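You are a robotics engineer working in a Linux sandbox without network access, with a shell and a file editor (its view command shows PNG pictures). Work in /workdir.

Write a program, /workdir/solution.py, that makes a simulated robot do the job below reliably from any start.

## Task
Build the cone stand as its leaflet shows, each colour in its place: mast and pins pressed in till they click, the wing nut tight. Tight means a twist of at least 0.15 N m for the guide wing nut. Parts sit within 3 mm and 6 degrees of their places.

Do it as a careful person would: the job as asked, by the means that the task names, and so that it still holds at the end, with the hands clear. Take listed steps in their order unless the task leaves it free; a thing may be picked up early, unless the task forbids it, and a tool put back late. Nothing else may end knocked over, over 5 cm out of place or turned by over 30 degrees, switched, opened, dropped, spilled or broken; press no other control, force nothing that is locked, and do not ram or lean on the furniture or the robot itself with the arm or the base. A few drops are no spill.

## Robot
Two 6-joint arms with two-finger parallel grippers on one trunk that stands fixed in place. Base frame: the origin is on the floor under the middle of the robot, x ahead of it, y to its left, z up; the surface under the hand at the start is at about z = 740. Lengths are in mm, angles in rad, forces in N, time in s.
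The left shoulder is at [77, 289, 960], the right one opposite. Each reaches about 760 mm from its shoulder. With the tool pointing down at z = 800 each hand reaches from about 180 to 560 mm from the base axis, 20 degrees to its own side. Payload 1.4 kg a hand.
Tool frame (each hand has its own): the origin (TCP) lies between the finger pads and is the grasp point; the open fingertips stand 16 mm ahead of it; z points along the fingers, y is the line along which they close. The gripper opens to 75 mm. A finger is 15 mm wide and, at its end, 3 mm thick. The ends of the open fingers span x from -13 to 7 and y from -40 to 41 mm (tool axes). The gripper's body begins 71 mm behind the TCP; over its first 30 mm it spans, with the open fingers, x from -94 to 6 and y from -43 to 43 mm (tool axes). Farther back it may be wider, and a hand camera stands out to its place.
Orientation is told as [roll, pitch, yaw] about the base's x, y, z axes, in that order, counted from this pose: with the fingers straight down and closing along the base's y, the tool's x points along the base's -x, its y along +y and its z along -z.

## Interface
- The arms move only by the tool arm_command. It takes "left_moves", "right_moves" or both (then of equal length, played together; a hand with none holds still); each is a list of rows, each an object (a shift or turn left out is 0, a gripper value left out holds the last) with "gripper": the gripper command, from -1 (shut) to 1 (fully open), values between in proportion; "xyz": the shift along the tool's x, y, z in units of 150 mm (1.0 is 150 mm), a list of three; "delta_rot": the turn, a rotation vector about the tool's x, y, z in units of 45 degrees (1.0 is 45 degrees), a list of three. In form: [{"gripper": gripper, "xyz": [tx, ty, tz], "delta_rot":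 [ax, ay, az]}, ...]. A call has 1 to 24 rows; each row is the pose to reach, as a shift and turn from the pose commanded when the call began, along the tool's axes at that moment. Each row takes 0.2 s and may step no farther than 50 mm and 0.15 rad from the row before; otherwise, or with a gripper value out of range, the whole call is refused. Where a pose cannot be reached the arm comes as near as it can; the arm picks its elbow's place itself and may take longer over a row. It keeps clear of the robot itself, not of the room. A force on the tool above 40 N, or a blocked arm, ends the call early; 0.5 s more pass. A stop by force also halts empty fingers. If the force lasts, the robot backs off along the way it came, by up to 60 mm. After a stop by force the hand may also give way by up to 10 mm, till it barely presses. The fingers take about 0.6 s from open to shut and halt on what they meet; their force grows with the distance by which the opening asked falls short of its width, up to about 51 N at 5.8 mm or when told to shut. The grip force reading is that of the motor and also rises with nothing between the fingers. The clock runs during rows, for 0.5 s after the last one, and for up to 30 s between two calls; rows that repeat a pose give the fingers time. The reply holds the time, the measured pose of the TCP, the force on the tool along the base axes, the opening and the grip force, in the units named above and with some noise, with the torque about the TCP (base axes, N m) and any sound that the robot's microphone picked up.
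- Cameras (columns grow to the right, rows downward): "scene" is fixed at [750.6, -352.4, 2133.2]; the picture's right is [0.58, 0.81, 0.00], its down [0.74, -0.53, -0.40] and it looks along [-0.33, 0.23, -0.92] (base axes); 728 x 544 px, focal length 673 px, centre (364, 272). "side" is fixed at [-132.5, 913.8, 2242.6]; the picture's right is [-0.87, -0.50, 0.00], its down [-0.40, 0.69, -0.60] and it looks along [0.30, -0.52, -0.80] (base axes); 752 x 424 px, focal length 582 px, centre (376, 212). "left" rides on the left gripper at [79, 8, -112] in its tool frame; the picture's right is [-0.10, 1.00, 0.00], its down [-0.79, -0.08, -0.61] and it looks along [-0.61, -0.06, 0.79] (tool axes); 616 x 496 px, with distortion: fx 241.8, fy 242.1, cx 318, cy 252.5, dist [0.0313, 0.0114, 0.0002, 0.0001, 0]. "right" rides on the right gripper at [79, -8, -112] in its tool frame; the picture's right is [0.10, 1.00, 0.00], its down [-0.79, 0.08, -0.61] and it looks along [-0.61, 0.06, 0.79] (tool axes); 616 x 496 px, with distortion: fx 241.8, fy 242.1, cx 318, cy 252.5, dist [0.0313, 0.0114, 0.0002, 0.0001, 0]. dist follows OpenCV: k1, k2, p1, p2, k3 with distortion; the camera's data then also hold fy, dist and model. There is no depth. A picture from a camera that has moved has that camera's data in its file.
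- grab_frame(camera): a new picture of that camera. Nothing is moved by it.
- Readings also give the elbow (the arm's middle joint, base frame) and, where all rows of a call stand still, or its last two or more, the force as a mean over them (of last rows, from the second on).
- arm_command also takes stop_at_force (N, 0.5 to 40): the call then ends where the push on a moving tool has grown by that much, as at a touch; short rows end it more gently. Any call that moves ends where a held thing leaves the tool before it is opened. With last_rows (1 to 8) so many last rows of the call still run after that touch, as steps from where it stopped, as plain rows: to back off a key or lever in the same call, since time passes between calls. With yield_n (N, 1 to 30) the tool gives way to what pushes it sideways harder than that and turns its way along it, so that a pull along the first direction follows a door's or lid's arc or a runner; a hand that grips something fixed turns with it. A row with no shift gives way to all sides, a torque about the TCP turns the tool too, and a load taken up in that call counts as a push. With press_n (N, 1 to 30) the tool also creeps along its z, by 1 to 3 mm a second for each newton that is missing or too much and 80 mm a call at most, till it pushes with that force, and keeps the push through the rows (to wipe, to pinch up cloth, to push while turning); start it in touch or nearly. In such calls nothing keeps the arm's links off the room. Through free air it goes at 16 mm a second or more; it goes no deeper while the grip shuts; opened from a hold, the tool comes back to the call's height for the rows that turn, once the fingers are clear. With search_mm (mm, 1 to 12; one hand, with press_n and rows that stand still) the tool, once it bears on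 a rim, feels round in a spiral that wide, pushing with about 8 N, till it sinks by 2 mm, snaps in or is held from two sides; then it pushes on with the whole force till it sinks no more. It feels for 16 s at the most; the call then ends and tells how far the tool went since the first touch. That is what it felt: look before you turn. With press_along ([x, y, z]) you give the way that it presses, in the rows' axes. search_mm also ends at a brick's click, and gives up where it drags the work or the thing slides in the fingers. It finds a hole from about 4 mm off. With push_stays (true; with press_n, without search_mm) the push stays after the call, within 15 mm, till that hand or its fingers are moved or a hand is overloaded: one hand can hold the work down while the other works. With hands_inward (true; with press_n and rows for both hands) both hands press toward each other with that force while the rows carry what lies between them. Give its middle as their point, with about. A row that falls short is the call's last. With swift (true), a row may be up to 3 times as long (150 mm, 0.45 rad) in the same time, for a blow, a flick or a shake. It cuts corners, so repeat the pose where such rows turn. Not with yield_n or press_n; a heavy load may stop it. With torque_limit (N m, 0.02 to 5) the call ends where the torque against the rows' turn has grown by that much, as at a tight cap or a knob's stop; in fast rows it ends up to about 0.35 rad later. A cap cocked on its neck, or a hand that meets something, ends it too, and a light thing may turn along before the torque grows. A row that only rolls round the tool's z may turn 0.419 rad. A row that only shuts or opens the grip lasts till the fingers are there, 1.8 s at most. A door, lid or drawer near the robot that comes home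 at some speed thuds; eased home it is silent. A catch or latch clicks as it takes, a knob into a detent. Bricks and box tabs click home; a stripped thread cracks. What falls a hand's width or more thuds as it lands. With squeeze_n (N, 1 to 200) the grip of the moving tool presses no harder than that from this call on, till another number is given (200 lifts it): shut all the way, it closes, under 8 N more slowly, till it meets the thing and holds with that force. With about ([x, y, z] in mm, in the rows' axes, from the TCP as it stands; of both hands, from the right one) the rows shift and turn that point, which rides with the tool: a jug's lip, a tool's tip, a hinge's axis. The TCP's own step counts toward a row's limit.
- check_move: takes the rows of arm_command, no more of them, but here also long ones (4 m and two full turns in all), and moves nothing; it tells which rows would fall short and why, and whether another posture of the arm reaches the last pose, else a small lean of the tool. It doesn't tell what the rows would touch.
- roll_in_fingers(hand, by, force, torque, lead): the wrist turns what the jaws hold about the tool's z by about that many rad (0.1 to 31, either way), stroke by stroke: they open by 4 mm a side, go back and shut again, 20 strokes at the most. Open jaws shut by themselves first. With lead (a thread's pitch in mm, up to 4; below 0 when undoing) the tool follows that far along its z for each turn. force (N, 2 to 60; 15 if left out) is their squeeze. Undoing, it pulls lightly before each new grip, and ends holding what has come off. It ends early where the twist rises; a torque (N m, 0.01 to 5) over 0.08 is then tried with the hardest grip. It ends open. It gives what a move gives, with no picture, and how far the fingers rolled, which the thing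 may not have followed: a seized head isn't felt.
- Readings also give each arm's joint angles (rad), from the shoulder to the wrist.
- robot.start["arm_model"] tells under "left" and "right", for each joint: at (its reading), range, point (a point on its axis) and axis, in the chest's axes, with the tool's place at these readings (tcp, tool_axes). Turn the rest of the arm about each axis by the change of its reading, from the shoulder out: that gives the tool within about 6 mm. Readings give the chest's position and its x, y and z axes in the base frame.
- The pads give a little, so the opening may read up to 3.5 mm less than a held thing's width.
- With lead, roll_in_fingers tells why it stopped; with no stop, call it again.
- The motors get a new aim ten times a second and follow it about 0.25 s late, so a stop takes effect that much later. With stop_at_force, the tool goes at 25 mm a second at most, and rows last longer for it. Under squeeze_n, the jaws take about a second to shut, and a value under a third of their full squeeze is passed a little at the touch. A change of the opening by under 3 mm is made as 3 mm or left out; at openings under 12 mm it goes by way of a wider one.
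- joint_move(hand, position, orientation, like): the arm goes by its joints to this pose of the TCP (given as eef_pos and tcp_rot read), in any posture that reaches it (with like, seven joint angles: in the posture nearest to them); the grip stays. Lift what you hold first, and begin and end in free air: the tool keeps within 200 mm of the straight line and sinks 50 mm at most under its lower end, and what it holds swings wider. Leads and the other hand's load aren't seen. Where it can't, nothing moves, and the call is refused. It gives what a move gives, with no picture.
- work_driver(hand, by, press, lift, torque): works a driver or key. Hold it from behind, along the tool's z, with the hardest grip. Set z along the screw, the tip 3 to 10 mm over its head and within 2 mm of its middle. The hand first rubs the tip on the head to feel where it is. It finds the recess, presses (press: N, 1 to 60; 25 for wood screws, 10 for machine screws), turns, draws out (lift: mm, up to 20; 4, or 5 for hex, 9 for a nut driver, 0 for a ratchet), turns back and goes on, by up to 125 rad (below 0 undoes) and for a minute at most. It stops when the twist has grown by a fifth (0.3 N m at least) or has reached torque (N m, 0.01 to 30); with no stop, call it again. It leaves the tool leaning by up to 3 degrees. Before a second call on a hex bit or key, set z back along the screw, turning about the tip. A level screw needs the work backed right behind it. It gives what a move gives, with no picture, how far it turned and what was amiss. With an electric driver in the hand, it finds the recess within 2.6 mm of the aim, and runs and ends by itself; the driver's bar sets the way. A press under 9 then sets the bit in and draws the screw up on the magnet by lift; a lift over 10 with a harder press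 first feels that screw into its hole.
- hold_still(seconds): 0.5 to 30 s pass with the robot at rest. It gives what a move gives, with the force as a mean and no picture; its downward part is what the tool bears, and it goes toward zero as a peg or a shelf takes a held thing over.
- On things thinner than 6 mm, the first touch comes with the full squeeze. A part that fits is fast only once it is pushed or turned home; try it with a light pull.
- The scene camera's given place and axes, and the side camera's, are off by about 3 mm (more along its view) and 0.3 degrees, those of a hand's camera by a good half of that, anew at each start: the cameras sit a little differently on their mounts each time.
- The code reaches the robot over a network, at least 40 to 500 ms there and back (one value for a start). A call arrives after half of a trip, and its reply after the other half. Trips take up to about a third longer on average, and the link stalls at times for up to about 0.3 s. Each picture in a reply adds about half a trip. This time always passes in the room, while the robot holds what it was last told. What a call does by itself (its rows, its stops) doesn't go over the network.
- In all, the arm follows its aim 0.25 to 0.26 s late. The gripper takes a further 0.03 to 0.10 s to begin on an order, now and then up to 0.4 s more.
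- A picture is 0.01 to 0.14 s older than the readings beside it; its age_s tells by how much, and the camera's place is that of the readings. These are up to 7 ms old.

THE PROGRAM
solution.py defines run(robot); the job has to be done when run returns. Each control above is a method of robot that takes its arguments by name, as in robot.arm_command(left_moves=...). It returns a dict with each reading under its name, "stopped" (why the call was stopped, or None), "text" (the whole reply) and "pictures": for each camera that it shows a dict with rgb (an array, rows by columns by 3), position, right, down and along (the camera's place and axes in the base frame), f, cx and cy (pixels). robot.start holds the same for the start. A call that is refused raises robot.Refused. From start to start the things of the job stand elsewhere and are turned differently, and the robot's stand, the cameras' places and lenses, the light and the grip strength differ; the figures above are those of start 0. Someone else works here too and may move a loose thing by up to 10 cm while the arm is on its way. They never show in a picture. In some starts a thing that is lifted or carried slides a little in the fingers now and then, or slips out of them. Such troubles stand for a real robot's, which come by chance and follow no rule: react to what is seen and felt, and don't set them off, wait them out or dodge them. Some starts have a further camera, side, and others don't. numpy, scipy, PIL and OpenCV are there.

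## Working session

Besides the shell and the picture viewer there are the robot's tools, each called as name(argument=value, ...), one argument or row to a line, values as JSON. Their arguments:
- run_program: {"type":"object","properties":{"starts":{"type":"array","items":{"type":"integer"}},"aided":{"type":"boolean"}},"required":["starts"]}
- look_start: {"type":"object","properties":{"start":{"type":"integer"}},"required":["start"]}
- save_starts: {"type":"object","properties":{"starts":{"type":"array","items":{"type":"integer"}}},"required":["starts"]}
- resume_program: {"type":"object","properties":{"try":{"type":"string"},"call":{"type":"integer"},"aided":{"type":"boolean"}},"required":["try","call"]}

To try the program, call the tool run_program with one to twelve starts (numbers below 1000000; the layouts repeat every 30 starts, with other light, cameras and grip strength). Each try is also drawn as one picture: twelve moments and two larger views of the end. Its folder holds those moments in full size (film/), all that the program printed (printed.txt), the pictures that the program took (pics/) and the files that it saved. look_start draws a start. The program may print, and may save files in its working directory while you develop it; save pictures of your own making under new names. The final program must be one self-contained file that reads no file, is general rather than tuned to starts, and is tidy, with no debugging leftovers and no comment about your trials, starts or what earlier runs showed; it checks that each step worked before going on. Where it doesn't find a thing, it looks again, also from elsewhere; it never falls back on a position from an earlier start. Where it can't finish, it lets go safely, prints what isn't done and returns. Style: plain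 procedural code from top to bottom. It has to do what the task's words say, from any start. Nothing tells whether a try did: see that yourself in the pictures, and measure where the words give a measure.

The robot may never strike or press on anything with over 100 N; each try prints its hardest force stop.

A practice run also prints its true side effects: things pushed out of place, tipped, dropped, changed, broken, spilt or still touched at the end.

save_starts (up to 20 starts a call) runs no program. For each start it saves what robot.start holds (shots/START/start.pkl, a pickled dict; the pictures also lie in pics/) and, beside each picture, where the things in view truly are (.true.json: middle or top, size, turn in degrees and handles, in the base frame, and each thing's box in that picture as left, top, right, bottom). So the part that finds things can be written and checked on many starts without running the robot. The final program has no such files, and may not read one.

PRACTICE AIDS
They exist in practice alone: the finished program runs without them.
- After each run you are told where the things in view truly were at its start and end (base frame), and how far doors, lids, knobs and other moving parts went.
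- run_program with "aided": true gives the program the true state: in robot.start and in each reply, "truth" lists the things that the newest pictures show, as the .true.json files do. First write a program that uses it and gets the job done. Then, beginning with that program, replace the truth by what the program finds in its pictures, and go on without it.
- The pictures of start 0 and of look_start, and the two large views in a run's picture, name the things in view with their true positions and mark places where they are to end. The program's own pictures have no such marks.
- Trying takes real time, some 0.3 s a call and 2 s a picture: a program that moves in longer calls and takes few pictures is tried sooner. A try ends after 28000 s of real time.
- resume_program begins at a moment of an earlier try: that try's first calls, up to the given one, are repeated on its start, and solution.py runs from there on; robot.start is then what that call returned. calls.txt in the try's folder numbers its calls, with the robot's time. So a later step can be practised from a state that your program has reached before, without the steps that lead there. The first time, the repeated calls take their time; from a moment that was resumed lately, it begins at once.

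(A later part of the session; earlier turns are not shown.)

```bash
cd /workdir && cp -r src old/src_049 && cat src/g_job.py src/i_run.py
```

```text
# ---------------------------------------------------------------- picking up

def set_grip(arm, opening, rows=1, **options):
    return command(arm, np.tile(arm.q + arm.lead, (rows, 1)), opening, **options)


def grasp_pose(hold):
    """The tool's pose for this hold, and whether the fingertips are on the floor in it."""
    how, T = hold.how, pose(hold.thing)
    tool = T @ hold.pick @ how.poses[hold.grip]
    lift = floor_lift(hold.thing, T, tool, how.openings[hold.grip])
    return shift(z=lift) @ tool, lift > 1


def find_load(arm, picture):
    """Follows a load that has slid far between the fingers, or has swung about the line between their tips."""
    thing, pivot = arm.load, shift(*arm.grip_point)
    x, z = np.mgrid[-24:25:2, -24:25:2].reshape(2, -1)
    angles = np.arange(-90, 91, 3) * DEG
    tried = np.vstack([shift(x, 0, z), pivot @ turn(Y, angles) @ inverse(pivot)]) @ thing.local
    handicaps = np.r_[np.minimum(np.hypot(x, z) / 50, 0.08), 0.14 + 0 * angles]
    skins = apply(tried, thing.model.skin)
    held = ((abs(skins[..., X] + 3) < 12) & (abs(skins[..., Z]) < 16) & (abs(skins[..., Y]) > 0.4 * arm.width - 2)).any(1)
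    mark_taken(picture, ())
    scores = match([picture], thing.model, pose(arm.tool) @ tried, 1.5) - handicaps - ~held
    log('  load %.2f' % scores.max(), show(tried[scores.argmax()] @ inverse(thing.local)))
    if handicaps[scores.argmax()] and scores.max() > 0.25:
        thing.local = tried[scores.argmax()]
        loosen(thing, doubt((2, 0, 2), (0, 3, 0)), inverse(thing.local) @ pivot)


def check_load(arm, picture=None):
    """Looks where the thing sits in the fingers, in which it may have slid, and at what lies round it."""
    thing, gripped = arm.load, inverse(arm.nominal)
    picture = picture or photograph(arm.hand)[0]
    loosen(thing, doubt((0.25, 0.1, 0.25), (0.1, 0.3, 0.2)), gripped)
    quality, amount = fit([picture], [thing], trial=True).get(thing, (1, 0))
    if quality < 0.6:
        kept = thing.local
        find_load(arm, picture)
        rocking = min(1, 20 / thing.model.radius)
        home_in(thing, [picture], doubt((3, 0.3, 3), (rocking, 5, 2 * rocking)), gripped)
        if np.prod(fit([picture], [thing], trial=True).get(thing, (0, 0))) < quality * amount:
            thing.local = kept
    review([picture])
    log('in hand', show(thing.local @ gripped), sig(thing, arm.tool))


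def shows_nearby(thing, picture):
    """Whether a thing whose edges are not quite where they should be is there after all, or is only hidden."""
    if fit([picture], [thing], trial=True).get(thing, (0, 0))[1] < 12:
        return True
    home_in(thing, [picture], doubt((2, 2, 0.5), (1, 1, 200 / thing.model.radius)), level_axes(thing))
    quality, amount = fit([picture], [thing]).get(thing, (0, 0))
    return amount > 8 and quality + 0.25 * max(colour_match(picture, thing.model, pose(thing)[None])[0], 0) > 0.5


def give_up_on(arm, thing, why):
    """Takes the hand away while the thing's place is still roughly known."""
    try:
        fold(arm)
    finally:
        lose(thing, why)


def stand_off(arm, tool):
    """Where the hand comes from and goes to: straight back or, if it has no room for that, more upward or outward."""
    back, outward = -tool[:3, Z], unit((tool[:3, 3] - SHOULDER[arm.hand]) * (1, 1, 0))
    ways = np.vstack([np.linspace(back, (0, 0, 1), 4), back + 0.3 * outward, back + (0.3, 0, 0)])
    ends = shift(*(REACH_IN * unit(ways)).T) @ tool
    room = np.minimum(reach_room(arm, ends), -0.01)
    ends = ends[room == room.max()]
    return ends[np.argmax(np.minimum(hand_gaps(arm, ends, arm.opening, other=False, berth=4), -2))]


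def close_on(hold):
    """Reaches for the thing, keeping an eye on it, and shuts the fingers on it."""
    thing, arm, how = hold.thing, hold.arm, hold.how
    world.work = thing
    make_way(arm)
    arm.opening = opening = how.openings[hold.grip]
    planned, on_floor = grasp_pose(hold)
    travel(arm, joints_at(arm, stand_off(arm, planned)), opening)
    for back in (14, 2):
        picture, = photograph(arm.hand)
        seen = review([picture])
        log('moved', show(inverse(planned) @ grasp_pose(hold)[0]), sig(thing, arm.tool))
        if thing not in seen and not thing.built and not shows_nearby(thing, picture):
            give_up_on(arm, thing, 'is not where it was')
        if np.linalg.norm(pose_step(inverse(planned) @ grasp_pose(hold)[0]) / doubt(8, 10)) > 1:
            raise Trouble(f'the {thing.kind} has moved')
        glide(arm, grasp_pose(hold)[0] @ shift(z=-back))
    settle(arm, grasp_pose(hold)[0], np.zeros(3), np.array([1.8, 1.8, how.leeway]), int(8 / how.leeway))
    if np.linalg.norm((pose(arm.tool) - grasp_pose(hold)[0])[:3, 3]) > 6:
        draw_back(arm, opening)
        raise Trouble(f'the hand does not get to the {thing.kind}')
    if on_floor:
        glide(arm, shift(z=-2) @ grasp_pose(hold)[0], 3, touching=True)
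    arm.width, arm.nominal = how.widths[hold.grip], inverse(how.poses[hold.grip])
    arm.grip_point = np.array([0, 0, how.aheads[hold.grip]])
    log('off', show(inverse(grasp_pose(hold)[0]) @ pose(arm.tool)))
    if how.pinch:
        set_grip(arm, arm.width + 2)
    set_grip(arm, how.pinch, squeeze_n=how.squeeze)


def draw_back(arm, opening):
    set_grip(arm, opening)
    glide(arm, stand_off(arm, pose(arm.tool)), 7)


def grasp(hold):
    thing, arm, how = hold.thing, hold.arm, hold.how
    close_on(hold)
    if not -4 < arm.opening - (how.pinch or arm.width) < 2.5:
        draw_back(arm, how.openings[hold.grip])
        give_up_on(arm, thing, 'was missed by the fingers')
    arm.load, thing.model = thing, MODELS.get('held ' + thing.kind, thing.model)
    attach(thing, arm.tool, hold.pick)
    loosen(thing, doubt((0.4, 3, 0.4), (5, 0.5, 3)), inverse(arm.nominal))
    return arm


def pick_up(hold):
    """Lifts the thing clear, and farther if it has slid down in the fingers on the way."""
    thing, arm = hold.thing, grasp(hold)
    wanted = middle_of(thing)[Z] + lift_for(thing)
    glide(arm, shift(z=lift_for(thing)) @ pose(arm.tool), 5)
    thing.perch, thing.caught = None, False
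    assume(thing, arm.tool, arm.nominal, doubt((50, 0.3, 50), (0.7, 90, 1)), inverse(arm.nominal))
    check_load(arm)
    if middle_of(thing)[Z] < wanted - 8:
        glide(arm, shift(z=wanted - middle_of(thing)[Z]) @ pose(arm.tool), 5)
        check_load(arm)


def let_go(arm):
    """Eases off, opens the fingers and draws them back."""
    push(arm, 0)
    thing, arm.load = arm.load, None
    attach(thing, None)
    thing.model = MODELS[thing.kind]
    draw_back(arm, arm.width + LET_GO)
    return thing


def lay_down(arm, T):
    travel(arm, joints_at(arm, shift(z=20) @ T @ inverse(arm.load.local)))
    check_load(arm)
    for height in (6, -1):
        glide(arm, shift(z=height) @ T @ inverse(arm.load.local), 4, touching=height < 0)
    return let_go(arm)


def look_after(thing):
    """Looks how a thing that was laid down has come to rest."""
    thing.last_seen = middle_of(thing)
    if thing.kind not in ('mast', 'guide') or not look_closely(thing)[1]:
        examine(thing, thing.last_seen, 30)


def hold_for_laying(arm, T, caution):
    return present_hold(arm, T, HANDLING[arm.load.kind].alike, [shift(z=25)], min(caution, 0.5))


def put_away(arm):
    """Lays the load on the first free spot that the hand can bring it to."""
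    places = [poses[0] for spot in free_spots(arm.load) for poses in resting_poses(arm.load, spot)]
    for caution in CAUTIONS[1:]:
        for T in places:
            hold = hold_for_laying(arm, T, caution)
            if hold:
                return lay_down(arm, T @ hold.turn)
    raise Trouble(f'there is no place to lay the {arm.load.kind} down')


def judge_anew(arm):
    """Forgets how the load seemed to sit in the fingers, and looks at it again with the cameras of both hands."""
    log('ANEW', show(arm.load.local @ inverse(arm.nominal)))
    put(arm.load, arm.nominal, doubt(1, 1), arm.tool)
    fold(arm)
    watch(arm)


def draw_closer(dish):
    """Drags a dish toward the robot, with the shut fingers pressed lightly on its floor."""
    hold, steps = hold_in_place(dish, DISH_FLOOR), 40 * round_about(16)
    gaps = ball_gaps(None, apply(pose(dish), dish.model.skin) + steps[:, None], 0.0, (dish, *known('table')), other=False)
    step = steps[np.argmax(4 * np.minimum(gaps, 10) + steps @ unit(SHOULDER[hold.arm.hand] - middle_of(dish)))]
    log('DRAG', step, gaps, show(grasp_pose(hold)[0]))
    close_on(hold)
    push(hold.arm, 4, 3)
    glide(hold.arm, shift(*step) @ pose(hold.arm.tool), 4, touching=True, force=4)
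    push(hold.arm, 0)
    dish.local, dish.misses = shift(*step) @ dish.local, 2
    glide(hold.arm, shift(z=25) @ pose(hold.arm.tool))


def fetch(seat):
    """Picks a part up, and returns whether the grip is a proper one. If there is no way to the part,
    the things there are looked for anew. Failing that, it is dragged closer or taken askew."""
    for count in range(3):
        parts = take_stock(seat.kind)
        hold, middle = plan_pick(parts, seat), middle_of(parts[0])
        log('PLAN', seat.kind, hold and (hold.arm.hand, int(hold.grip), '%.1f' % hold.cost, show(grasp_pose(hold)[0])))
        if hold:
            pick_up(hold)
            return True
        if count == 0:
            for other in known(*LOOSE, seat.kind):
                if not (other.built or other.caught) and np.linalg.norm(middle_of(other) - middle) < 100:
                    hunt(other, everywhere=False)
        elif seat.kind == 'dish' and not parts[0].caught:
            draw_closer(parts[0])
        elif seat.kind in ('collar', 'holder', 'washer', 'nut'):
            pick_up(hold_in_place(parts[0], askew(HANDLING[seat.kind])))
            return False
    raise Trouble(f'no way to take the {seat.kind} to its place')


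def take(seat):
    """Gets a part into a hand that can bring it to the seat, by way of the table if need be.
    Returns the arm, and notes in the seat by which turn it suits the grip."""
    for count in range(4):
        proper = any(arm.load for arm in world.arms.values()) or fetch(seat)
        arm = next(arm for arm in world.arms.values() if arm.load)
        onward = proper and present_hold(arm, seat_pose(seat), seat.turns[arm.hand], seat.moves, 0)
        if onward:
            seat.turn = onward.turn
            return arm
        plans = (plan_stop(arm.load, lambda T, _: hold_for_laying(arm, T, caution), seat, caution) for caution in CAUTIONS)
        hold, T = next(filter(None, plans), (None, None))
        if proper and not hold and count % 2 == 0:
            judge_anew(arm)
            continue
        log('STOP', hold and show(T))
        look_after(lay_down(arm, T @ hold.turn) if hold else put_away(arm))
    raise Trouble(f'no good grip on the {seat.kind}')


# ---------------------------------------------------------------- putting in place

def tool_over(arm, seat, height, aside=(0, 0)):
    """The tool's pose that holds its load so high over the seat."""
    return seat_pose(seat) @ shift(*aside, height) @ seat.turn @ inverse(arm.load.local)


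def tip_of(thing):
    return np.array([[0, 0, thing.model.skin[:, Z].min()]])


def offset_from(seat, thing):
    """Where the thing's lower end is, counted from where it belongs."""
    return (apply(inverse(seat_pose(seat)) @ pose(thing), tip_of(thing)) - tip_of(thing))[0]


def aim(arm, seat, height, aside=(0, 0), slack=0.8):
    settle(arm, tool_over(arm, seat, height, aside), apply(arm.load.local, tip_of(arm.load))[0], np.array([slack, slack, 2.5]))


# A soft arm slides forward as it meets something, so the tries close round a seat begin behind it.
ASIDE = np.vstack([[0, 0, 0], 1.4 * round_about(6)[[3, 4, 2, 5, 1, 0]],
                   2.8 * round_about(10)[[5, 7, 3, 6, 4, 8, 2, 9, 1, 0]]])[:, :2] - (0.6, 0)


def hover(arm, seat):
    """Brings the load over its seat, and down to just above where it enters."""
    height = HANDLING[seat.kind].entry
    make_way(arm)
    travel(arm, joints_at(arm, tool_over(arm, seat, height + 16)))
    for above, slack in ((8, 3.0), (4, HANDLING[seat.kind].slack)):
        check_load(arm)
        log('rel', offset_from(seat, arm.load), sig(arm.load, seat.parent))
        if np.linalg.norm(offset_from(seat, arm.load)[:2]) > 25:
            raise Trouble('the stand has moved')
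        aim(arm, seat, height + above, ASIDE[0], slack)
    checkpoint('above ' + arm.load.kind)


def seen_from(arm, point):
    return unit(pose(world.cameras[arm.hand])[:3, 3] - point)


def watch(arm):
    """Looks at the load with the hand's own camera, and then at its lower end from the side with that of the other hand."""
    check_load(arm)
    point = apply(pose(arm.load), tip_of(arm.load))[0]
    picture = look_at(world.arms[OTHER[arm.hand]], point, 150, [seen_from(arm, point)], steep=0.4)
    if picture:
        check_load(arm, picture)


def sink(arm, seat, aside, force, bottom=-1.0):
    """Slides the load down as far as a push of this force takes it. Returns its height over the seat."""
    height, drift = offset_from(seat, arm.load)[Z], aside
    entry, stray = HANDLING[seat.kind].entry, HANDLING[seat.kind].stray
    drop = max(height - entry, 1.5) + 2.5
    while height > bottom:
        drop = min(height - bottom + 3, drop)
        glide(arm, tool_over(arm, seat, height - drop, aside + np.clip((drift - aside) / 2, -1, 1)), 4, touching=True)
        free = height - offset_from(seat, arm.load)[Z] > 0.6 * drop
        if not free:
            push(arm, force, 1)
        if not free and force > 5:
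            push(arm, 0)
        before, (*drift, height) = height, offset_from(seat, arm.load)
        drop = 5 if height > entry - 4 else 15 if free and height > 25 else 10
        log('   sink', np.r_[drift, height])
        if min(np.linalg.norm(drift), np.linalg.norm(drift - aside)) > stray:
            return entry
        if before - height < 2:
            break
    return height


def lower(arm, seat, enough, force=3.0, bottom=-1.0):
    """Lowers the load to its seat. Where it catches, it is lifted a little and tried again close by,
    allowing for how far it has landed from the aim so far."""
    droop, miss = arm.droop, np.zeros(2)
    height = sink(arm, seat, ASIDE[0], force, bottom)
    for count, aside in enumerate(ASIDE):
        set_droop(arm, droop)
        if height < enough:
            make_way(arm)
            return
        glide(arm, shift(z=height + 5 - offset_from(seat, arm.load)[Z]) @ pose(arm.tool), 4, touching=True)
        check_load(arm)
        if count in (0, 3, 7, 12):
            loosen(seat.parent, doubt(0, (0.7, 0.7, 0)) * (seat.parent is not world.base))
            watch(arm)
            log('rel', offset_from(seat, arm.load), sig(arm.load, seat.parent))
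        aim(arm, seat, offset_from(seat, arm.load)[Z], aside - miss, 0.6)
        height = sink(arm, seat, aside - miss, force, bottom)
        miss = np.clip(0.9 * miss + 0.3 * (offset_from(seat, arm.load)[:2] - aside), -3, 3)
    draw_out(arm, seat)
    raise Trouble(f'the {seat.kind} does not go into its place')


def draw_out(arm, seat):
    glide(arm, shift(z=HANDLING[seat.kind].entry + 12 - offset_from(seat, arm.load)[Z]) @ pose(arm.tool), 5)


def find_caught(thing, seat, pictures):
    """Looks for a part that has caught somewhere over its seat, so that it can be taken off again."""
    heights = np.repeat(np.arange(2, HANDLING[seat.kind].entry + 8, 2.0), 150)
    steps = world.random.normal(size=(len(heights), 6)) * doubt((2, 2, 1), (10, 10, 0))
    tried = shift(z=heights) @ seat.local @ step_pose(steps)
    for picture in pictures:
        mark_taken(picture, ())
    put(thing, tried[match(pictures, thing.model, pose(seat.parent) @ tried, 2).argmax()], doubt(1, 3), seat.parent)
    score = home_in(thing, pictures, doubt(1.5, (5, 5, 1)))
    quality, amount = fit(pictures[-1:], [thing]).get(thing, (0, 0))
    log('CAUGHT?', '%.2f/%.0f' % (quality, amount), show(inverse(seat_pose(seat)) @ pose(thing)))
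    attach(thing, None)
    thing.caught = score > 0.25 and quality > 0.53 and amount > 20
    return thing.caught


def confirm(arm, thing, seat, clicked=False):
    """Checks that the thing has come to rest in its seat: by its edges in one picture, or else by its colour in several.
    From then on it is a landmark."""
    sigmas = doubt((0.4, 0.4, 0.5), 1) if clicked else doubt((2, 2, 4), 0.7) if seat.kind in CONE_COLOURS else doubt((0.6, 0.6, 4), 1.5)
    pictures, colours, clear_view = [], [], False
    for steep in (None, 0.8, 0.5):
        put(thing, seat.local, sigmas, seat.parent)
        picture = look_from_near(middle_of(thing), 170, steep=steep) if steep else photograph(arm.hand)[0]
        if not picture:
            continue
        mark_taken(picture, ())
        pictures.append(picture)
        colours.append(colour_match(picture, thing.model, pose(thing)[None])[0])
        home_in(thing, [picture], sigmas)
        quality, amount = fit([picture]).get(thing, (0, 0))
        log('CONFIRM', thing.kind, '%.2f/%.0f %.2f' % (quality, amount, colours[-1]), show(inverse(seat_pose(seat)) @ pose(thing)), sig(thing, seat.parent))
        if quality > 0.53 and amount > 20 and np.linalg.norm(offset_from(seat, thing)) < 5 and (clicked or colours[-1] > -0.8):
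            break
        clear_view |= amount > 60
    else:
        if (clear_view or np.mean(colours) < -0.1) and not clicked:
            if find_caught(thing, seat, pictures):
                raise Trouble(f'the {seat.kind} has caught on its way down')
            lose(thing, 'has not come to rest in its place')
        put(thing, seat.local, sigmas, seat.parent)
    thing.built, thing.perch = True, None
    return thing


def after_slip(seat):
    """Looks after a part that has left the fingers over its seat. Returns the part if it has slid into place."""
    (arm, thing), world.slip = world.slip, None
    if np.linalg.norm((thing.last_seen - seat_pose(seat)[:3, 3])[:2]) > 20:
        return None
    draw_back(arm, arm.width + LET_GO)
    if thing.kind in ('mast', 'pin', 'nut'):
        thing.perch = Record(parent=seat.parent, local=shift(z=5) @ seat.local @ seat.turn)
        return None
    return confirm(arm, thing, seat)


# ---------------------------------------------------------------- the steps

def press_home(arm, seat, clicks):
    """Presses ever harder till one more click is heard."""
    for force in (13, 17, 21, 25, 29, 33):
        if world.clicks > clicks or push(arm, force)['stopped']:
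            break
        if world.clicks == clicks and offset_from(seat, arm.load)[Z] < -13:
            push(arm, 0)
            if offset_from(seat, arm.load)[Z] < -5:
                draw_out(arm, seat)
                check_load(arm)
                raise Trouble(f'the {seat.kind} has given way in the fingers')


def press_in(seat):
    """Mast and pins. One that does not click is left standing in its socket, and pressed again with a fresh grip."""
    arm = take(seat)
    hover(arm, seat)
    if seat.kind == 'mast':
        watch(arm)
        aim(arm, seat, HANDLING['mast'].entry + 4, ASIDE[0])
    clicks = world.clicks
    lower(arm, seat, 0.72 * HANDLING[seat.kind].entry, 8, 5)
    for count in range(3):
        press_home(arm, seat, clicks)
        thing = let_go(arm)
        if world.clicks > clicks:
            return confirm(arm, thing, seat, clicked=True)
        checkpoint('no click')
        thing.perch = Record(parent=seat.parent, local=shift(z=5) @ seat.local)
        put_on_perch(thing)
        hold = count < 2 and plan_pick([thing], seat)
        if not hold:
            break
        arm = grasp(hold)
        world.variety += 0.4
    raise Trouble(f'the {seat.kind} does not click')


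def slip_on(seat):
    """Parts that only have to be slid down to their seat."""
    how = HANDLING[seat.kind]
    low = make_seat(seat.kind, seat.parent, shift(z=how.short) @ seat.local)
    arm = take(low)
    hover(arm, low)
    if how.short:
        glide(arm, tool_over(arm, low, 11), 8)
        check_load(arm)
        aim(arm, low, 8, ASIDE[0])
    lower(arm, low, how.enough)
    return confirm(arm, let_go(arm), seat)


def set_cone(seat):
    """A cone has play on its holder, so it is watched from two sides, and set down anew till it stands in the middle."""
    arm = take(seat)
    hover(arm, seat)
    lower(arm, seat, SPOOL.enough, bottom=13)
    loosen(arm.load, doubt((1, 0, 0.5), (0, 1.5, 0)), inverse(arm.nominal))
    watch(arm)
    make_way(arm)
    for slack in (1.3, 1.5, 1.8, 2.1):
        aim(arm, seat, 4.5)
        lower(arm, seat, SPOOL.enough, bottom=1.5)
        if np.linalg.norm(offset_from(seat, arm.load)[:2]) < slack:
            break
    thing = confirm(arm, let_go(arm), seat)
    assume(thing, seat.parent, seat.local, doubt((50, 50, 0.5), (0.3, 0.3, 90)))
    picture = look_from_near(middle_of(thing), 200, [seen_from(arm, middle_of(thing))], steep=0.6)
    if picture:
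        fit([picture])
    log('CENTRED', offset_from(seat, thing))
    if np.linalg.norm(offset_from(seat, thing)[:2]) > 2.4 + 0.2 * world.variety ** 3:
        attach(thing, None)
        thing.built, thing.caught = False, True
        raise Trouble(f'the {seat.kind} cone stands off the middle')
    return thing


def slide_collar(seat):
    """The hand can only follow the collar down the mast if it leans well back. So it lets the collar turn in a light grip."""
    collar = next(thing for thing in world.things if thing.kind == 'collar')
    leaning = np.array([hold[0] for hold in grips([(0, 0, 9)], range(56, 80, 2), 10, 26, 0)])
    top = make_seat('collar', seat.parent, shift(z=COLLAR_SLIDE) @ seat.local)

    def way_down(arm, T, spin, stop):
        """The leaning grip with the most room from the top of the mast to so high over the seat, or None."""
        costs = holds_at(arm, collar, T @ shift(z=stop), spin[None], shift(z=np.linspace(20, COLLAR_SLIDE - stop, 5)),
                         leaning, np.full(len(leaning), 26 + LET_GO), 0.5).costs
        return leaning[costs.argmin()] if np.isfinite(costs.min()) else None

    for stop in (0, 15, 30, 60):
        top.turns = {hand: np.array([spin for spin in spins(4) if way_down(arm, seat_pose(seat), spin, stop) is not None])
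                     for hand, arm in world.arms.items()}
        if any(np.isfinite(holds.costs).any() for holds in seat_holds(collar, top, 0.5).values()):
            break
    arm = take(top)
    hover(arm, top)
    lower(arm, top, 8, 5)
    low = make_seat('collar', seat.parent, shift(z=stop) @ seat.local)
    low.turn = top.turn
    grip = way_down(arm, seat_pose(seat), low.turn, stop)
    if grip is None:
        draw_out(arm, top)
        raise Trouble('no room to lead the collar down')
    log('stop', stop, 'grip', show(grip), 'had', show(inverse(collar.local)))
    set_grip(arm, 0, squeeze_n=4)
    pivot = shift(*arm.grip_point)
    lean = pose_step(collar.local @ grip)[4]
    glide(arm, pose(arm.tool) @ pivot @ turn(Y, lean) @ inverse(pivot), 5, touching=True)
    collar.local, arm.nominal = pivot @ turn(Y, -lean) @ inverse(pivot) @ collar.local, inverse(grip)
    loosen(collar, doubt((1.5, 0, 1.5), (0, 3, 0)), grip)
    check_load(arm)
    log('rel', offset_from(low, collar))
    checkpoint('pivoted')
    lower(arm, low, 25)
    return confirm(arm, let_go(arm), seat)


COLLAR_SLIDE = 156.0


# ---------------------------------------------------------------- the job

def do(step, kind, parent, x, y, z):
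    """Carries out a step and returns the part. After a mishap it begins anew,
    every second time with a fresh grip, and with more and more variety in the choice of grips."""
    seat, world.shyness = make_seat(kind, parent, shift(x, y, z)), 0.0
    for attempt in range(8):
        world.variety = 0.4 * attempt
        try:
            for arm in world.arms.values():
                if arm.load and attempt % 2 == 0:
                    look_after(put_away(arm))
            return (world.slip and after_slip(seat)) or step(seat)
        except (Trouble, ValueError) as trouble:
            print(f'{kind}: {trouble}')
            log('TROUBLE', trouble, __import__('traceback').format_exc()[-900:] if isinstance(trouble, ValueError) else '')
            checkpoint('trouble')
    raise Trouble(f'the {kind} is not in its place')


def build():
    base = world.base
    mast = do(press_in, 'mast', base, 75, 0, 11)
    do(slide_collar, 'collar', mast, 0, 0, 34)
    pins = [do(press_in, 'pin', base, 0, y, 20) for y in PIN_PLACES]
    for kind, height in (('dish', 8), ('pad', 11), ('holder', 24)):
        for pin in pins:
            do(slip_on, kind, pin, 0, 0, height)
    for colour, pin in zip(CONE_COLOURS, pins):
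        do(set_cone, colour, pin, 0, 0, 17)
    do(slip_on, 'guide', mast, 0, 0, MAST_LENGTH)
    do(slip_on, 'washer', mast, 0, 0, MAST_LENGTH + 12)
    do(screw_on, 'nut', mast, 0, 0, MAST_LENGTH + 14)


def run(robot):
    set_up(robot)
    try:
        survey()
        build()
        print('The cone stand is built.')
    except (Trouble, ValueError) as trouble:
        print(f'Not done: {trouble}, and the steps after it are left out.')
    for arm in sorted(world.arms.values(), key=lambda arm: arm.load is None):
        try:
            if arm.load:
                put_away(arm)
            fold(arm)
        except (Trouble, ValueError) as trouble:
            print(f'The {arm.hand} hand is not clear: {trouble}.')
```

```bash
cd /workdir && grep -n "STEP nut" -A40 runs/049_start152/log.txt | cut -c1-170 | head -60
```

```text
1363:[727] STEP nut
1364-[728]   fit scene 
1365-[728] HUNT nut
1366-[729]     l 11  t 1192.7 [99.2, 573.4, 1159.3] F [0.9, 0.8, 1.9] M [-0.04, 0.05, -0.02] w 55.4 0.2
1367-[730]     r 17  t 1196.8 [404.0, -503.8, 1116.7] F [3.2, -0.7, 2.1] M [-0.02, -0.07, -0.08] w 26.4 0.0
1368-[731]     r 16  t 1200.7 [98.0, -553.5, 1132.5] F [2.5, -1.4, 4.0] M [-0.07, 0.01, -0.11] w 26.4 0.0
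1369-[732]   fit scene wash:0.89/22
1370-[733]     r 14  t 1207.3 [337.4, -574.7, 992.3] F [-2.3, 1.2, -0.8] M [0.06, 0.03, -0.02] w 26.4 0.0
1371-[734]     r 13  t 1210.6 [493.1, -376.4, 796.0] F [-2.9, 1.2, 1.4] M [0.08, 0.05, -0.02] w 26.4 0.1
1372-[735]   fit right 
1373-[735]   fit right nut:0.73/94
1374-[736]     r 20  t 1217.6 [496.3, -429.0, 808.6] F [0.0, 0.4, 1.5] M [0.0, 0.05, -0.04] w 26.4 0.1
1375-[737]   fit right base:0.85/82 boar:0.84/184 guid:0.77/164 mast:0.67/72 whit:0.73/89 coll:0.86/13 wash:0.86/11
1376-[737]   home nut 0.38 gain 0.10 [-1.06 -0.26  0.1  -1.06 -0.48  0.68]
1377-[737]   fit right nut:0.44/114
1378-[737]   fit right nut:0.73/96
1379-[738]     r 13  t 1224.0 [516.5, -459.0, 799.6] F [-5.2, 0.9, 1.1] M [0.04, -0.01, 0.09] w 26.4 0.1
1380-[739]   fit right boar:0.89/87
1381-[739]   home nut 0.65 gain 0.36 [-2.51  0.04  1.04  0.73 -3.92 -3.32]
1382-[739]   fit right nut:0.79/129
1383-[739] PLAN nut ('right', 90, '4.2', '[ 478.7 -435.   768.3] [-179.8   12.7 -168.4]')
1384-[740]     r 11  t 1232.6 [470.8, -434.0, 806.9] F [-4.2, 0.9, 0.8] M [-0.05, -0.05, -0.02] w 23.5 0.1
1385-[741]   fit right nut:0.72/100
1386-[741] moved [ 0.2  0.2 -0.3] [-0.2  0.1  0.1] [0.58 0.47 0.2  1.05 0.91 1.03]
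1387-[742]     r 4  t 1234.5 [476.7, -434.2, 783.7] F [0.2, 0.0, 1.9] M [0.0, 0.08, 0.01] w 23.5 0.1
1388-[743]   fit right nut:0.76/95
1389-[743] moved [ 0.2  0.2 -0.3] [-0.1  0.1  0.3] [0.54 0.4  0.17 0.92 0.82 0.9 ]
1390-[744]     r 3  t 1236.2 [478.3, -430.7, 770.6] F [-2.3, 0.3, 1.7] M [-0.04, 0.06, 0.03] w 23.5 0.0
1391-[744]       off [-0.44  0.33  2.37]
1392-[745]     r 2  t 1237.3 [478.6, -430.8, 769.3] F [-3.7, 0.5, 2.4] M [0.03, -0.01, 0.03] w 23.5 0.1
1393-[745]       off [-0.15  0.54  0.98]
1394-[745] off [-0.2  0.6 -1. ] [-0.  -0.1  0.1]
1395-[746]     r 1 {'squeeze_n': 30} t 1239.4 [480.5, -431.0, 768.4] F [-0.5, 1.1, 1.5] M [-0.04, 0.05, 0.03] w 8.1 31.2
1396-[747]     r 5  t 1241.2 [480.1, -431.2, 780.9] F [-0.5, -0.2, -1.6] M [-0.02, -0.07, 0.02] w 8.1 31.0
1397-[748]   fit right nut:0.78/77
1398-[748] in hand [ 2.2 -0.2 -0.1] [ 0.2 -0.6 -0.1] [0.66 0.45 0.16 0.63 0.77 0.96]
1399-[748] STOP [327.  229.6 747.1] [90.  0. 60.]
1400-[749]     r 16  t 1250.9 [418.4, -248.4, 942.9] F [2.9, -0.6, -1.1] M [0.03, -0.06, 0.04] w 8.1 31.3
1401-[750]     r 16  t 1254.8 [217.6, -13.2, 1119.8] F [-2.0, -2.1, -3.3] M [-0.08, 0.04, -0.04] w 8.1 31.1
1402-[751]     r 16  t 1258.7 [339.4, 215.0, 784.3] F [-3.5, -6.1, 1.4] M [-0.11, 0.0, 0.01] w 8.1 31.5
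1403-[752]   fit right nut:0.81/80
```

```bash
cd /workdir && sed -n '1404,1480p' runs/049_start152/log.txt | cut -c1-150; cat src/d_motion.py
```

```text
[752] in hand [ 2.4 -0.2 -0.2] [ 0.3 -1.5 -0.3] [0.67 0.45 0.14 0.59 0.7  0.91]
[753]     r 5  t 1260.7 [343.6, 219.0, 776.5] F [-1.2, -0.3, 1.0] M [-0.04, 0.03, 0.03] w 8.1 31.3
[754]     r 5  t 1262.4 [340.5, 214.1, 762.5] F [-1.0, -1.4, 2.5] M [-0.03, 0.05, -0.01] w 8.1 31.2
[755]     r 4  t 1264.0 [340.1, 214.7, 762.7] F [2.0, 4.2, 0.1] M [-0.03, 0.03, 0.0] w 8.1 31.1
[756]     r 1  t 1265.1 [339.7, 213.4, 761.2] F [3.3, 4.8, 0.0] M [-0.02, 0.01, -0.02] w 18.3 0.1
[757]     r 7  t 1267.2 [330.3, 196.7, 796.8] F [4.1, 7.0, -1.4] M [-0.01, 0.0, 0.0] w 18.3 0.1
[758]     r 15  t 1271.0 [456.4, -114.3, 1036.4] F [5.8, 3.2, 3.3] M [0.01, -0.03, -0.04] w 18.3 0.0
[759]     r 15  t 1274.7 [299.5, -393.2, 1134.0] F [0.7, 2.3, 0.9] M [-0.04, -0.12, -0.11] w 18.3 0.1
[760]     l 17  t 1279.4 [316.8, 379.9, 1170.6] F [0.0, 0.9, -0.2] M [-0.02, 0.06, -0.1] w 55.4 0.1
[761]     l 17  t 1283.5 [384.1, 257.2, 782.2] F [-3.0, 0.9, 2.3] M [0.0, -0.06, -0.03] w 55.4 0.1
[762]   fit left 
[762]   fit left nut:0.75/130
[763]     l 12  t 1288.5 [380.6, 199.3, 802.9] F [3.1, -0.5, -1.1] M [-0.04, 0.09, 0.04] w 55.4 0.0
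[764]   fit left base:0.81/89 boar:0.85/70 rack:0.63/274 guid:0.85/65 mast:0.83/21 dish:0.87/32 dish:0.86/22 dish:0.81/37 gold:0.38/11 blue:0.63/153 w
[764]   home nut 0.64 gain 0.27 [-0.3   1.7   0.39 -0.56 -1.49 -0.88]
[764]   fit left nut:0.76/132
[765]   fit scene nut:0.78/41
[765] PLAN nut ('left', 26, '1.9', '[345.  219.  757.2] [179.8 -23.  148.4]')
[766]     l 13  t 1293.9 [357.7, 202.6, 792.9] F [-5.1, 2.5, 0.2] M [-0.07, -0.08, 0.01] w 46.4 0.1
[767]   fit left nut:0.80/117
[767] moved [ 1.  -0.3 -0.5] [ 0.1  0.1 -0.1] [0.21 0.53 0.38 1.14 0.87 0.78]
[768]     l 4  t 1295.9 [350.9, 210.5, 770.1] F [1.3, -0.8, 2.2] M [-0.04, 0.0, 0.04] w 46.4 0.1
[769]   fit left nut:0.79/124
[769] moved [ 1.1 -0.4 -0.6] [ 0.1  0.2 -0.1] [0.17 0.5  0.35 0.99 0.71 0.73]
[770]     l 3  t 1297.6 [345.5, 210.4, 758.6] F [0.4, 0.5, 2.6] M [-0.03, 0.09, 0.03] w 46.4 0.0
[770]       off [ 1.15 -0.44  1.32]
[771]     l 3  t 1298.9 [343.9, 210.4, 755.5] F [0.1, 0.3, 0.5] M [0.0, 0.1, 0.03] w 46.4 0.2
[771] off [-0.5 -0.6  1.8] [-0.1 -0.1  0.1]
[772]     l 1 {'squeeze_n': 30} t 1300.5 [343.1, 211.0, 754.6] F [0.1, 1.1, 1.4] M [0.0, 0.03, 0.08] w 34.5 25.5
[773]     l 5  t 1302.2 [343.6, 211.0, 769.1] F [1.1, -0.1, -1.5] M [-0.07, -0.02, 0.05] w 34.5 26.5
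[774]   fit left nut:0.80/107
[774] in hand [-1.5  0.1  0.8] [ 0.  -0.1  0.2] [0.18 0.62 0.45 1.   0.68 0.64]
[775]     l 15  t 1307.0 [283.4, 151.2, 953.1] F [-0.3, 1.8, -2.7] M [0.0, 0.02, -0.03] w 34.5 26.1
[776]     l 14  t 1310.5 [393.5, 8.0, 1183.2] F [-2.8, 4.0, -4.7] M [0.02, 0.14, -0.04] w 34.5 25.6
[777]     l 14  t 1314.0 [544.4, -44.9, 1029.5] F [-0.1, 0.7, 1.2] M [0.03, 0.02, -0.06] w 34.5 25.0
[778]   fit left nut:0.84/46
[778] in hand [-1.4  0.1  0.9] [-0.  -0.5  0.2] [0.16 0.66 0.45 1.   0.65 0.64]
[778] rel [-0.16 -6.38 28.78] [0.2  0.73 0.48 1.   0.66 0.67]
[778]       off [ 0.94 -6.32 12.78]
[779]     l 4  t 1315.9 [548.0, -36.4, 1016.9] F [1.3, -3.3, -0.9] M [0.03, -0.01, -0.08] w 34.5 26.0
[779]       off [ 2.87  0.81 -0.27]
[780]   fit left nut:0.82/105
[780] in hand [-1.5  0.1  1. ] [-0.  -0.6  0.2] [0.14 0.66 0.46 0.93 0.59 0.62]
[780] rel [ 2.92  1.6  15.17] [0.18 0.71 0.49 0.93 0.59 0.66]
[780]       off [3.37 1.88 3.17]
[781]     l 2  t 1317.4 [543.6, -39.6, 1017.5] F [3.8, -4.8, 0.6] M [0.02, 0.05, 0.0] w 34.5 26.2
[781]       off [0.74 0.61 3.86]
[782]     l 2  t 1318.5 [542.3, -41.7, 1013.2] F [2.6, -2.1, -1.1] M [-0.01, -0.03, 0.05] w 34.5 25.8
[782]       off [-0.95 -0.9  -1.49]
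[783]     l 2  t 1319.6 [543.8, -39.0, 1013.4] F [-1.7, 0.2, -0.7] M [0.0, 0.05, 0.03] w 34.5 26.1
[783]       off [-0.82 -0.28 -1.16]
[783] CHECKPOINT above nut cpu 102 wall 2137 MB 214
[784]   fit left nut:0.86/85
[784] in hand [-1.6  0.1  1.1] [-0.1 -0.6  0.3] [0.14 0.67 0.47 0.9  0.56 0.61]
[784]       off [-0.77 -0.67  0.47]
[785]     l 2  t 1321.2 [545.5, -37.6, 1015.7] F [-1.0, 0.1, -0.7] M [-0.01, 0.01, 0.02] w 34.5 25.5
[785]       off [1.06 0.28 3.11]
[786]     l 2  t 1322.3 [543.3, -39.4, 1014.0] F [-1.9, 2.7, 0.9] M [-0.01, -0.01, 0.0] w 34.5 25.6
[786]       off [0.25 0.98 1.3 ]
[787]     l 2  t 1323.4 [543.1, -41.0, 1014.2] F [1.1, 0.4, 1.3] M [0.04, 0.06, -0.04] w 34.5 25.7
[787]       off [ 0.11 -0.69  2.13]
[788]     l 2  t 1324.5 [543.2, -40.9, 1010.0] F [-1.3, 0.3, 1.0] M [-0.06, -0.02, -0.05] w 34.5 25.6
[788] CHECKPOINT aimed cpu 102 wall 2146 MB 214
[789]     l 3  t 1326.3 [542.7, -40.8, 1005.2] F [-2.3, 5.0, 2.1] M [-0.04, -0.03, -0.08] w 34.5 31.4
[789]    sink [-0.73 -0.07  4.18]
[790]     l 10  t 1329.0 [550.0, -28.4, 1014.8] F [3.3, -4.0, 1.3] M [0.09, -0.01, 0.05] w 34.5 31.1
[791]     l 5  t 1330.7 [549.9, -28.5, 1015.6] F [-1.0, 0.3, -0.3] M [0.05, 0.02, -0.01] w 34.5 31.2
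[792]     l 4  t 1332.3 [550.4, -27.9, 1016.8] F [-0.1, 0.4, -2.3] M [-0.06, -0.09, 0.0] w 34.5 31.3
[792] PULL 50 [-0.84  0.49  4.82] [-0.71  1.    5.88]
[793]     l 4  t 1333.8 [550.0, -28.1, 1016.0] F [-1.2, 0.8, 0.0] M [0.02, 0.05, 0.0] w 34.5 31.4
[794]     l 1  t 1335.2 [550.0, -28.1, 1016.1] F [-0.3, 1.5, -0.8] M [-0.04, -0.03, 0.0] w 42.6 0.1
[795]     l 7  t 1337.3 [512.1, -15.8, 1012.5] F [3.7, -2.4, -0.7] M [0.03, 0.07, -0.08] w 42.6 0.1
[795] CHECKPOINT started cpu 103 wall 2230 MB 214
[795] STROKES right 0.85 57.5 [ 75. -15.]
[796]     l 20  t 1342.2 [312.0, 400.0, 1157.1] F [0.3, -1.0, -1.3] M [0.07, -0.05, 0.05] w 42.6 0.0
[796] TROUBLE no free way for the right arm 
[796] CHECKPOINT trouble cpu 103 wall 2233 MB 214


# ---------------------------------------------------------------- room to move

def gaps_to(thing, centres, radii):
    """The gap between a thing and each ball."""
    shape = thing.model
    local = apply(inverse(pose(thing)), centres)
    gaps = np.linalg.norm(local - shape.middle, axis=-1) - shape.radius
    near = gaps - radii < 40
    gaps[near] = np.maximum.reduceat(local[near] @ shape.planes[:, :3].T - shape.planes[:, 3], shape.firsts, 1).min(1)
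    return gaps - radii


def own_gaps(arm, joints, opening):
    """The room that is left before the robot, going by its readings, keeps the hand off its trunk or upper arm."""
    frames, balls = links(arm.hand, readings_for(arm, joints), shift(*SHOULDER[arm.hand])), hand_balls(arm.hand, opening)
    hand = apply(frames[6], balls[:, :3])
    own = np.concatenate([apply(frames[0], COLUMN), apply(frames[1], LINK_BALLS[1][:, :3])], 1)
    to_trunk = gaps_to(*known('trunk'), hand, balls[:, 3] + np.where(balls[:, X] > 20, 1, 12)).min(1)
    to_arm = (np.linalg.norm(hand[:, ::-2, None] - own[:, None], axis=3).min(2) - balls[::-2, 3]).min(1) - 52
    return np.minimum(to_trunk, to_arm) - world.shyness


def hand_gaps(arm, tools, opening, skip=(), other=True, berth=5.0):
    """The room round the hand and arm at each of these reachable tool poses. All but the fingers get a berth."""
    balls, joints = hand_balls(arm.hand, opening), joints_at(arm, tools)
    balls[2 * len(FINGER_BALLS):, 3] += berth
    centres, radii = arm_balls(true_links(arm, joints))
    centres, radii = np.concatenate([apply(tools, balls[:, :3]), centres], 1), np.r_[balls[:, 3], radii + berth]
    return np.minimum(own_gaps(arm, joints, opening) + 8 - 2 * berth, ball_gaps(arm, centres, radii, skip, other))


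def ball_gaps(arm, centres, radii, skip=(), other=True):
    gaps = np.full(len(centres), 40.0)
    low, high = centres.min((0, 1)) - 100, centres.max((0, 1)) + 100
    for thing in known():
        middle = apply(pose(thing), thing.model.middle[None])[0]
        if thing not in skip and np.linalg.norm(np.clip(middle, low, high) - middle) < thing.model.radius:
            gaps = np.minimum(gaps, gaps_to(thing, centres, radii).min(1))
    if other:
        others, sizes = robot_balls(world.arms[OTHER[arm.hand]])
        for centre, size in zip(others, sizes):
            if (centre > low).all() and (centre < high).all():
                gaps = np.minimum(gaps, (np.linalg.norm(centres - centre, axis=2) - radii).min(1) - size - 8)
    return gaps


def path_gaps(arm, joints):
    """The room round the arm and what it holds at each of these true joint angles."""
    tools = true_links(arm, joints)[6] @ arm.tool.local
    load = arm.load
    gaps = hand_gaps(arm, tools, arm.opening, (load,))
    if load:
        gaps = np.minimum(gaps, ball_gaps(arm, apply(tools @ load.local, load.model.skin), 0.0, (load,)))
    return gaps


def reach_room(arm, tools):
    """The joints need room both as they read and as they stand. Where a stretched elbow makes the two differ much,
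    the arm's errors no longer follow their model."""
    read = readings_for(arm, joints_at(arm, tools))
    real = solve_joints(arm.hand, inverse(shift(*SHOULDER[arm.hand])) @ tools @ inverse(arm.tool.local))
    return np.fmin(np.minimum(joint_room(read), joint_room(real) + 0.025), 0.3 - (read - real)[..., 2])


def between(arm, a, b, step, turn_step):
    """Joint angles from a to b, so many that the tool and wrist step no farther than given."""
    tools = links(arm.hand, np.linspace(a, b, 13))[6]
    steps = pose_step(inverse(tools[:-1]) @ tools[1:])
    count = 12 * max(np.linalg.norm(steps[:, :3], axis=1).max() / step, np.linalg.norm(steps[:, 3:], axis=1).max() / turn_step)
    return np.linspace(a, b, int(max(count, abs(b - a).max() / turn_step)) + 2)[1:]


def route(arm, goal, margin=18.0):
    """Corners, as true joint angles, of a free way to the goal. Close to its ends less room will do."""
    start = true_joints(arm, arm.q)
    ends = np.array([start, goal])
    end_tools, end_gaps = links(arm.hand, ends)[6], path_gaps(arm, ends)

    def free(a, b):
        joints = between(arm, a, b, 14, 0.07)
        apart = inverse(end_tools)[:, None] @ links(arm.hand, joints)[6]
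        distances = np.linalg.norm(apart[..., :3, 3], axis=-1) + 40 * np.linalg.norm(apart[..., :3, :3] - np.eye(3), axis=(2, 3))
        return (path_gaps(arm, joints) > np.minimum(margin, (end_gaps[:, None] - 2 + 0.15 * distances).min(0))).all()

    def exits(end, tool):
        count = 50
        rises = world.random.uniform((-150, -60, 0), (40, 60, 220), (count, 3)) * np.linspace(0.25, 1.2, count)[:, None]
        rises[:4] = (0, 0, 40), (0, 0, 90), (-30, 0, 150), -80 * tool[:3, Z]
        pitches = world.random.uniform(0, 0.6, count) * (np.arange(count) >= 4)
        joints = np.vstack([np.r_[end[0], PARKED[1:]], solve_joints(arm.hand, shift(*rises.T) @ tool @ turn(Y, -pitches))])
        joints = joints[joint_room(joints) > 0.03]
        return joints[path_gaps(arm, joints) > margin / 2][:20]

    if free(start, goal):
        return [goal]
    nodes = np.vstack([ends, exits(start, end_tools[0]), exits(goal, end_tools[1])])
    lengths = np.linalg.norm(nodes[:, None] - nodes, axis=2) + 0.3
    lengths[0, 1] = lengths[1, 0] = np.inf
    cleared, failures = np.zeros(lengths.shape, bool), np.zeros(len(nodes))
    for _ in range(120):
        distances, previous = dijkstra(lengths + ~cleared * (failures[:, None] + failures), indices=1, return_predecessors=True)
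        if np.isinf(distances[0]):
            break
        way = [0]
        while way[-1] != 1:
            way.append(previous[way[-1]])
        for i, j in zip(way, way[1:]):
            if not (cleared[i, j] or free(nodes[i], nodes[j])):
                lengths[i, j] = lengths[j, i] = np.inf
                failures[[i, j]] += 0.3
                break
            cleared[i, j] = cleared[j, i] = True
        else:
            return list(nodes[way[1:]])
    return None


# ---------------------------------------------------------------- moving

FRICTION = np.array([[0.26, 0.1, 0.1, 0.3, 0.36, 0.28], [0, 0.065, 0.045, 0.15, 0, 0]]) * DEG  # idle, and per N m of load
STIFFNESS = np.array([80.0, 80, 80, 10, 10, 10])  # N m per rad
PARKED = np.array([-1.4, -0.5, 1.75, 1.0, np.pi / 2, 0.0])


def in_short_steps(arm, commands):
    """Steps that are too long for one row are halved."""
    chain = np.vstack([arm.q + arm.lead, commands])
    tools = links(arm.hand, chain)[6]
    steps = pose_step(inverse(tools[:-1]) @ tools[1:])
    long = (np.linalg.norm(steps[:, :3], axis=1) > 48) | (np.linalg.norm(steps[:, 3:], axis=1) > 0.145)
    if not long.any():
        return commands
    return in_short_steps(arm, np.insert(commands, np.flatnonzero(long), (chain[:-1] + chain[1:])[long] / 2, 0))


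def rows_for(arm, commands, opening=None):
    """The rows of a call for these joint angles."""
    steps = pose_step(inverse(links(arm.hand, arm.q + arm.lead)[6]) @ links(arm.hand, commands)[6])
    rows = [{'xyz': (step[:3] / 150).tolist(), 'delta_rot': (step[3:] / (np.pi / 4)).tolist()} for step in steps]
    if opening is not None:
        rows[0]['gripper'] = float(np.clip(opening / 37.5 - 1, -1, 1))
    return rows


def lose(thing, why):
    thing.last_seen, thing.misses = pose(thing)[:3, 3], 2
    thing.local, thing.parent, thing.model, thing.caught = None, None, MODELS[thing.kind], False
    for arm in world.arms.values():
        arm.load = None if arm.load is thing else arm.load
    raise Trouble(f'the {thing.kind} {why}')


def command(arm, commands, opening=None, **options):
    """One call. The lead is how far the command lies beyond the readings."""
    commands = in_short_steps(arm, commands)[:24]
    try:
        reply = note(world.robot.arm_command(**{arm.hand + '_moves': rows_for(arm, commands, opening)}, **options))
    except world.robot.Refused as refusal:
        raise Trouble(f'a move of the {arm.hand} arm was refused ({refusal})')
    world.clicks += 'snap' in reply['text'] or 'click' in reply['text']
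    world.shyness = 4.0 if "robot's body" in reply['text'] else world.shyness
    short = re.search(r'out of reach.*?row (\d+)', reply['text'])
    last = min(int(short.group(1)), len(commands)) - 1 if short else -1
    arm.lead = np.zeros(6) if reply['stopped'] else np.clip(commands[last], JOINT_LOW, JOINT_HIGH) - arm.q
    reply['stopped'] = reply['stopped'] or bool(short)
    arm.droop = arm.droop * (not reply['stopped'])
    if arm.load and (arm.opening < 0.4 * arm.width or arm.load.kind == 'pad' and max(arm.squeezes) < 0.4):
        world.slip = arm, arm.load
        lose(arm.load, 'has left the fingers')
    return reply


def bearing(arm, q, force):
    """How far each soft joint must be commanded ahead for the gripped point to push straight down with that force."""
    lever = links(arm.hand, q)[6][:3, :3] @ arm.grip_point
    return jacobian(arm.hand, q).T @ np.r_[0, 0, -force, np.cross(lever, (0, 0, -force))] / 1000 / STIFFNESS


def set_droop(arm, droop):
    """Counts so much of the way from the readings to the command as droop, and the rest as lead."""
    arm.lead, arm.droop = arm.lead + arm.droop - droop, droop


def play(arm, joints, opening=None, touching=False, force=0.0, far=False, **options):
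    """Leads the arm through true joint angles, a row each, making up for friction and play. Ends at a stop.
    In free air, most of what the arm then falls short by is put down to its droop, but only a little of it close to the work."""
    for part in np.array_split(joints, 1 + (len(joints) - 1) // 20):
        before, slack, commands = true_joints(arm, arm.q), arm.slack, []
        frictions = FRICTION[0] + FRICTION[1] * abs(weight_torques(arm.hand, part))
        lead = arm.lead
        for wanted, reading, friction in zip(part, readings_for(arm, part), frictions):
            lead = np.clip(lead + 3 * (wanted - before), -friction, friction)
            slack = np.clip(slack + (wanted - before) / (0.1 * DEG), -1, 1)
            commands.append(reading + lead + arm.errors[2] * (slack - arm.slack) + bearing(arm, reading, force))
            before = wanted
        reply = command(arm, np.array(commands), opening, **options)
        if reply['stopped']:
            arm.lead *= touching
            break
        if far:
            arm.lead, arm.droop = 0.7 * lead + 0.3 * arm.lead, np.zeros(6)
        elif not touching:
            set_droop(arm, np.clip(arm.droop + 0.7 * (arm.lead - lead), -2 * friction, 2 * friction))
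    return reply


def push(arm, force, drop=0.0):
    """Pushes straight down from where the tool is, or from so much lower."""
    goal = arm.q + np.linalg.solve(jacobian(arm.hand, arm.q), (0, 0, -drop, 0, 0, 0)) + bearing(arm, arm.q, force)
    count = min(len(between(arm, arm.q + arm.lead, goal, 12, 0.05)), 20)
    return command(arm, np.vstack([np.linspace(arm.q + arm.lead, goal, count + 1)[1:], goal, goal]))


def travel(arm, goal, opening=None):
    """Goes through free air to true joint angles."""
    for _ in range(3):
        routes = (route(arm, goal, margin) for margin in (18, 12, 7, 7, 3, 3, 1) if np.isfinite(goal).all())
        corners = next(filter(None, routes), None)
        if corners is None:
            raise Trouble(f'no free way for the {arm.hand} arm')
        legs = [between(arm, a, b, 36, 0.11) for a, b in zip([true_joints(arm, arm.q)] + corners, corners)]
        if not play(arm, np.vstack([np.vstack([leg, leg[-1]]) for leg in legs]), opening, far=True)['stopped']:
            return
    raise Trouble(f'the {arm.hand} arm is held up')


def glide(arm, T, step=10.0, **options):
    """Moves the tool straight to T, or as far that way as the arm reaches."""
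    here = pose(arm.tool)
    way = pose_step(inverse(here) @ T)
    count = int(max(np.linalg.norm(way[:3]) / step, np.linalg.norm(way[3:]) / (0.006 * step))) + 1
    joints = joints_at(arm, blend(here, T, np.arange(1, count + 1) / count))
    joints = joints[np.cumprod(joint_room(readings_for(arm, joints)) > -0.04) > 0]
    if not len(joints):
        raise Trouble(f'the {arm.hand} arm cannot reach')
    return play(arm, np.vstack([joints, joints[-1]]), **options)


def settle(arm, T, point, slack, tries=4):
    """Glides to T again and again till a point of the tool is within the slack, given along the base's axes."""
    for count in range(tries):
        off = apply(pose(arm.tool), point[None])[0] - apply(T, point[None])[0]
        log('      off', off)
        if np.linalg.norm(off / slack) < 1 + 0.1 * count:
            return True
        if glide(arm, T, 5)['stopped']:
            break
    return False


def fold(arm, swing=-0.35):
    """Folds the arm up, swung outward at least so far."""
    if arm.q[0] > swing + 0.1 or abs(arm.q - PARKED)[1:].max() > 0.2:
        travel(arm, np.r_[swing, PARKED[1:]])


def make_way(arm):
    fold(world.arms[OTHER[arm.hand]])


# ---------------------------------------------------------------- looking

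def sight_lines_free(eyes, points, arm):
    """For each eye, the share of the points that neither a thing nor this arm hides."""
    starts, ends = np.repeat(eyes, len(points), 0), np.tile(points, (len(eyes), 1))
    hidden = np.any([hidden_by(thing, starts, ends, 0.5) for thing in known()], 0)
    rays = ends - starts
    for centre, radius in zip(*robot_balls(arm)):
        nearest = np.clip(np.sum(rays * (centre - starts), 1) / np.sum(rays * rays, 1), 0, 1)
        hidden |= np.linalg.norm(starts + nearest[:, None] * rays - centre, axis=1) < radius
    return 1 - hidden.reshape(len(eyes), -1).mean(1)


def view_poses(arm, point, distances, pitches):
    """Tool poses from which the hand's camera has the point in the clear part of its picture."""
    yaws, pitches, distances, rises = (a.ravel() for a in np.meshgrid(np.arange(0, 360, 15) * DEG, np.array(pitches) * DEG,
                                                                    distances, (0.25, 0.6)))
    seen = apply(world.cameras[arm.hand].local, unit(np.c_[0 * rises, -rises, 1 + 0 * rises]) * distances[:, None])
    tools = tool_pose(point, yaws, pitches) @ shift(*-seen.T)
    return tools[reach_room(arm, tools) > 0.08]


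def look_at(arm, point, distance=200.0, unlike=(), steep=1.0):
    """Takes a picture of the place from a free spot, if it can from another direction than the given ones."""
    tools = view_poses(arm, point, distance * np.array([1, 1.25, 1.6]), (-15, 0, 15, 30, 45, 60))
    if not len(tools):
        return None
    eyes = (tools @ world.cameras[arm.hand].local)[:, :3, 3]
    sights = unit(eyes - point)
    joints = joints_at(arm, tools)
    costs = (np.linalg.norm(eyes - point, axis=1) / distance + 1.5 * abs(steep - sights[:, Z]) + 0.15 * abs(joints - arm.q).max(1)
             - 2 * sight_lines_free(eyes, point + 12 * round_about(4) + (0, 0, 25 * (steep == 1)), world.arms[OTHER[arm.hand]]))
    for direction in unlike:
        costs += 3 * np.maximum(abs(sights @ direction) - 0.5, 0) ** 2 + 6 * np.maximum(sights @ direction - 0.85, 0)
    order = np.argsort(costs)[:200]
    for i in order[path_gaps(arm, joints[order]) > 25][:4]:
        if route(arm, joints[i]):
            travel(arm, joints[i])
            picture, = photograph(arm.hand)
            aim_roughly(picture)
            picture.direction = sights[i]
            return picture
    return None
```

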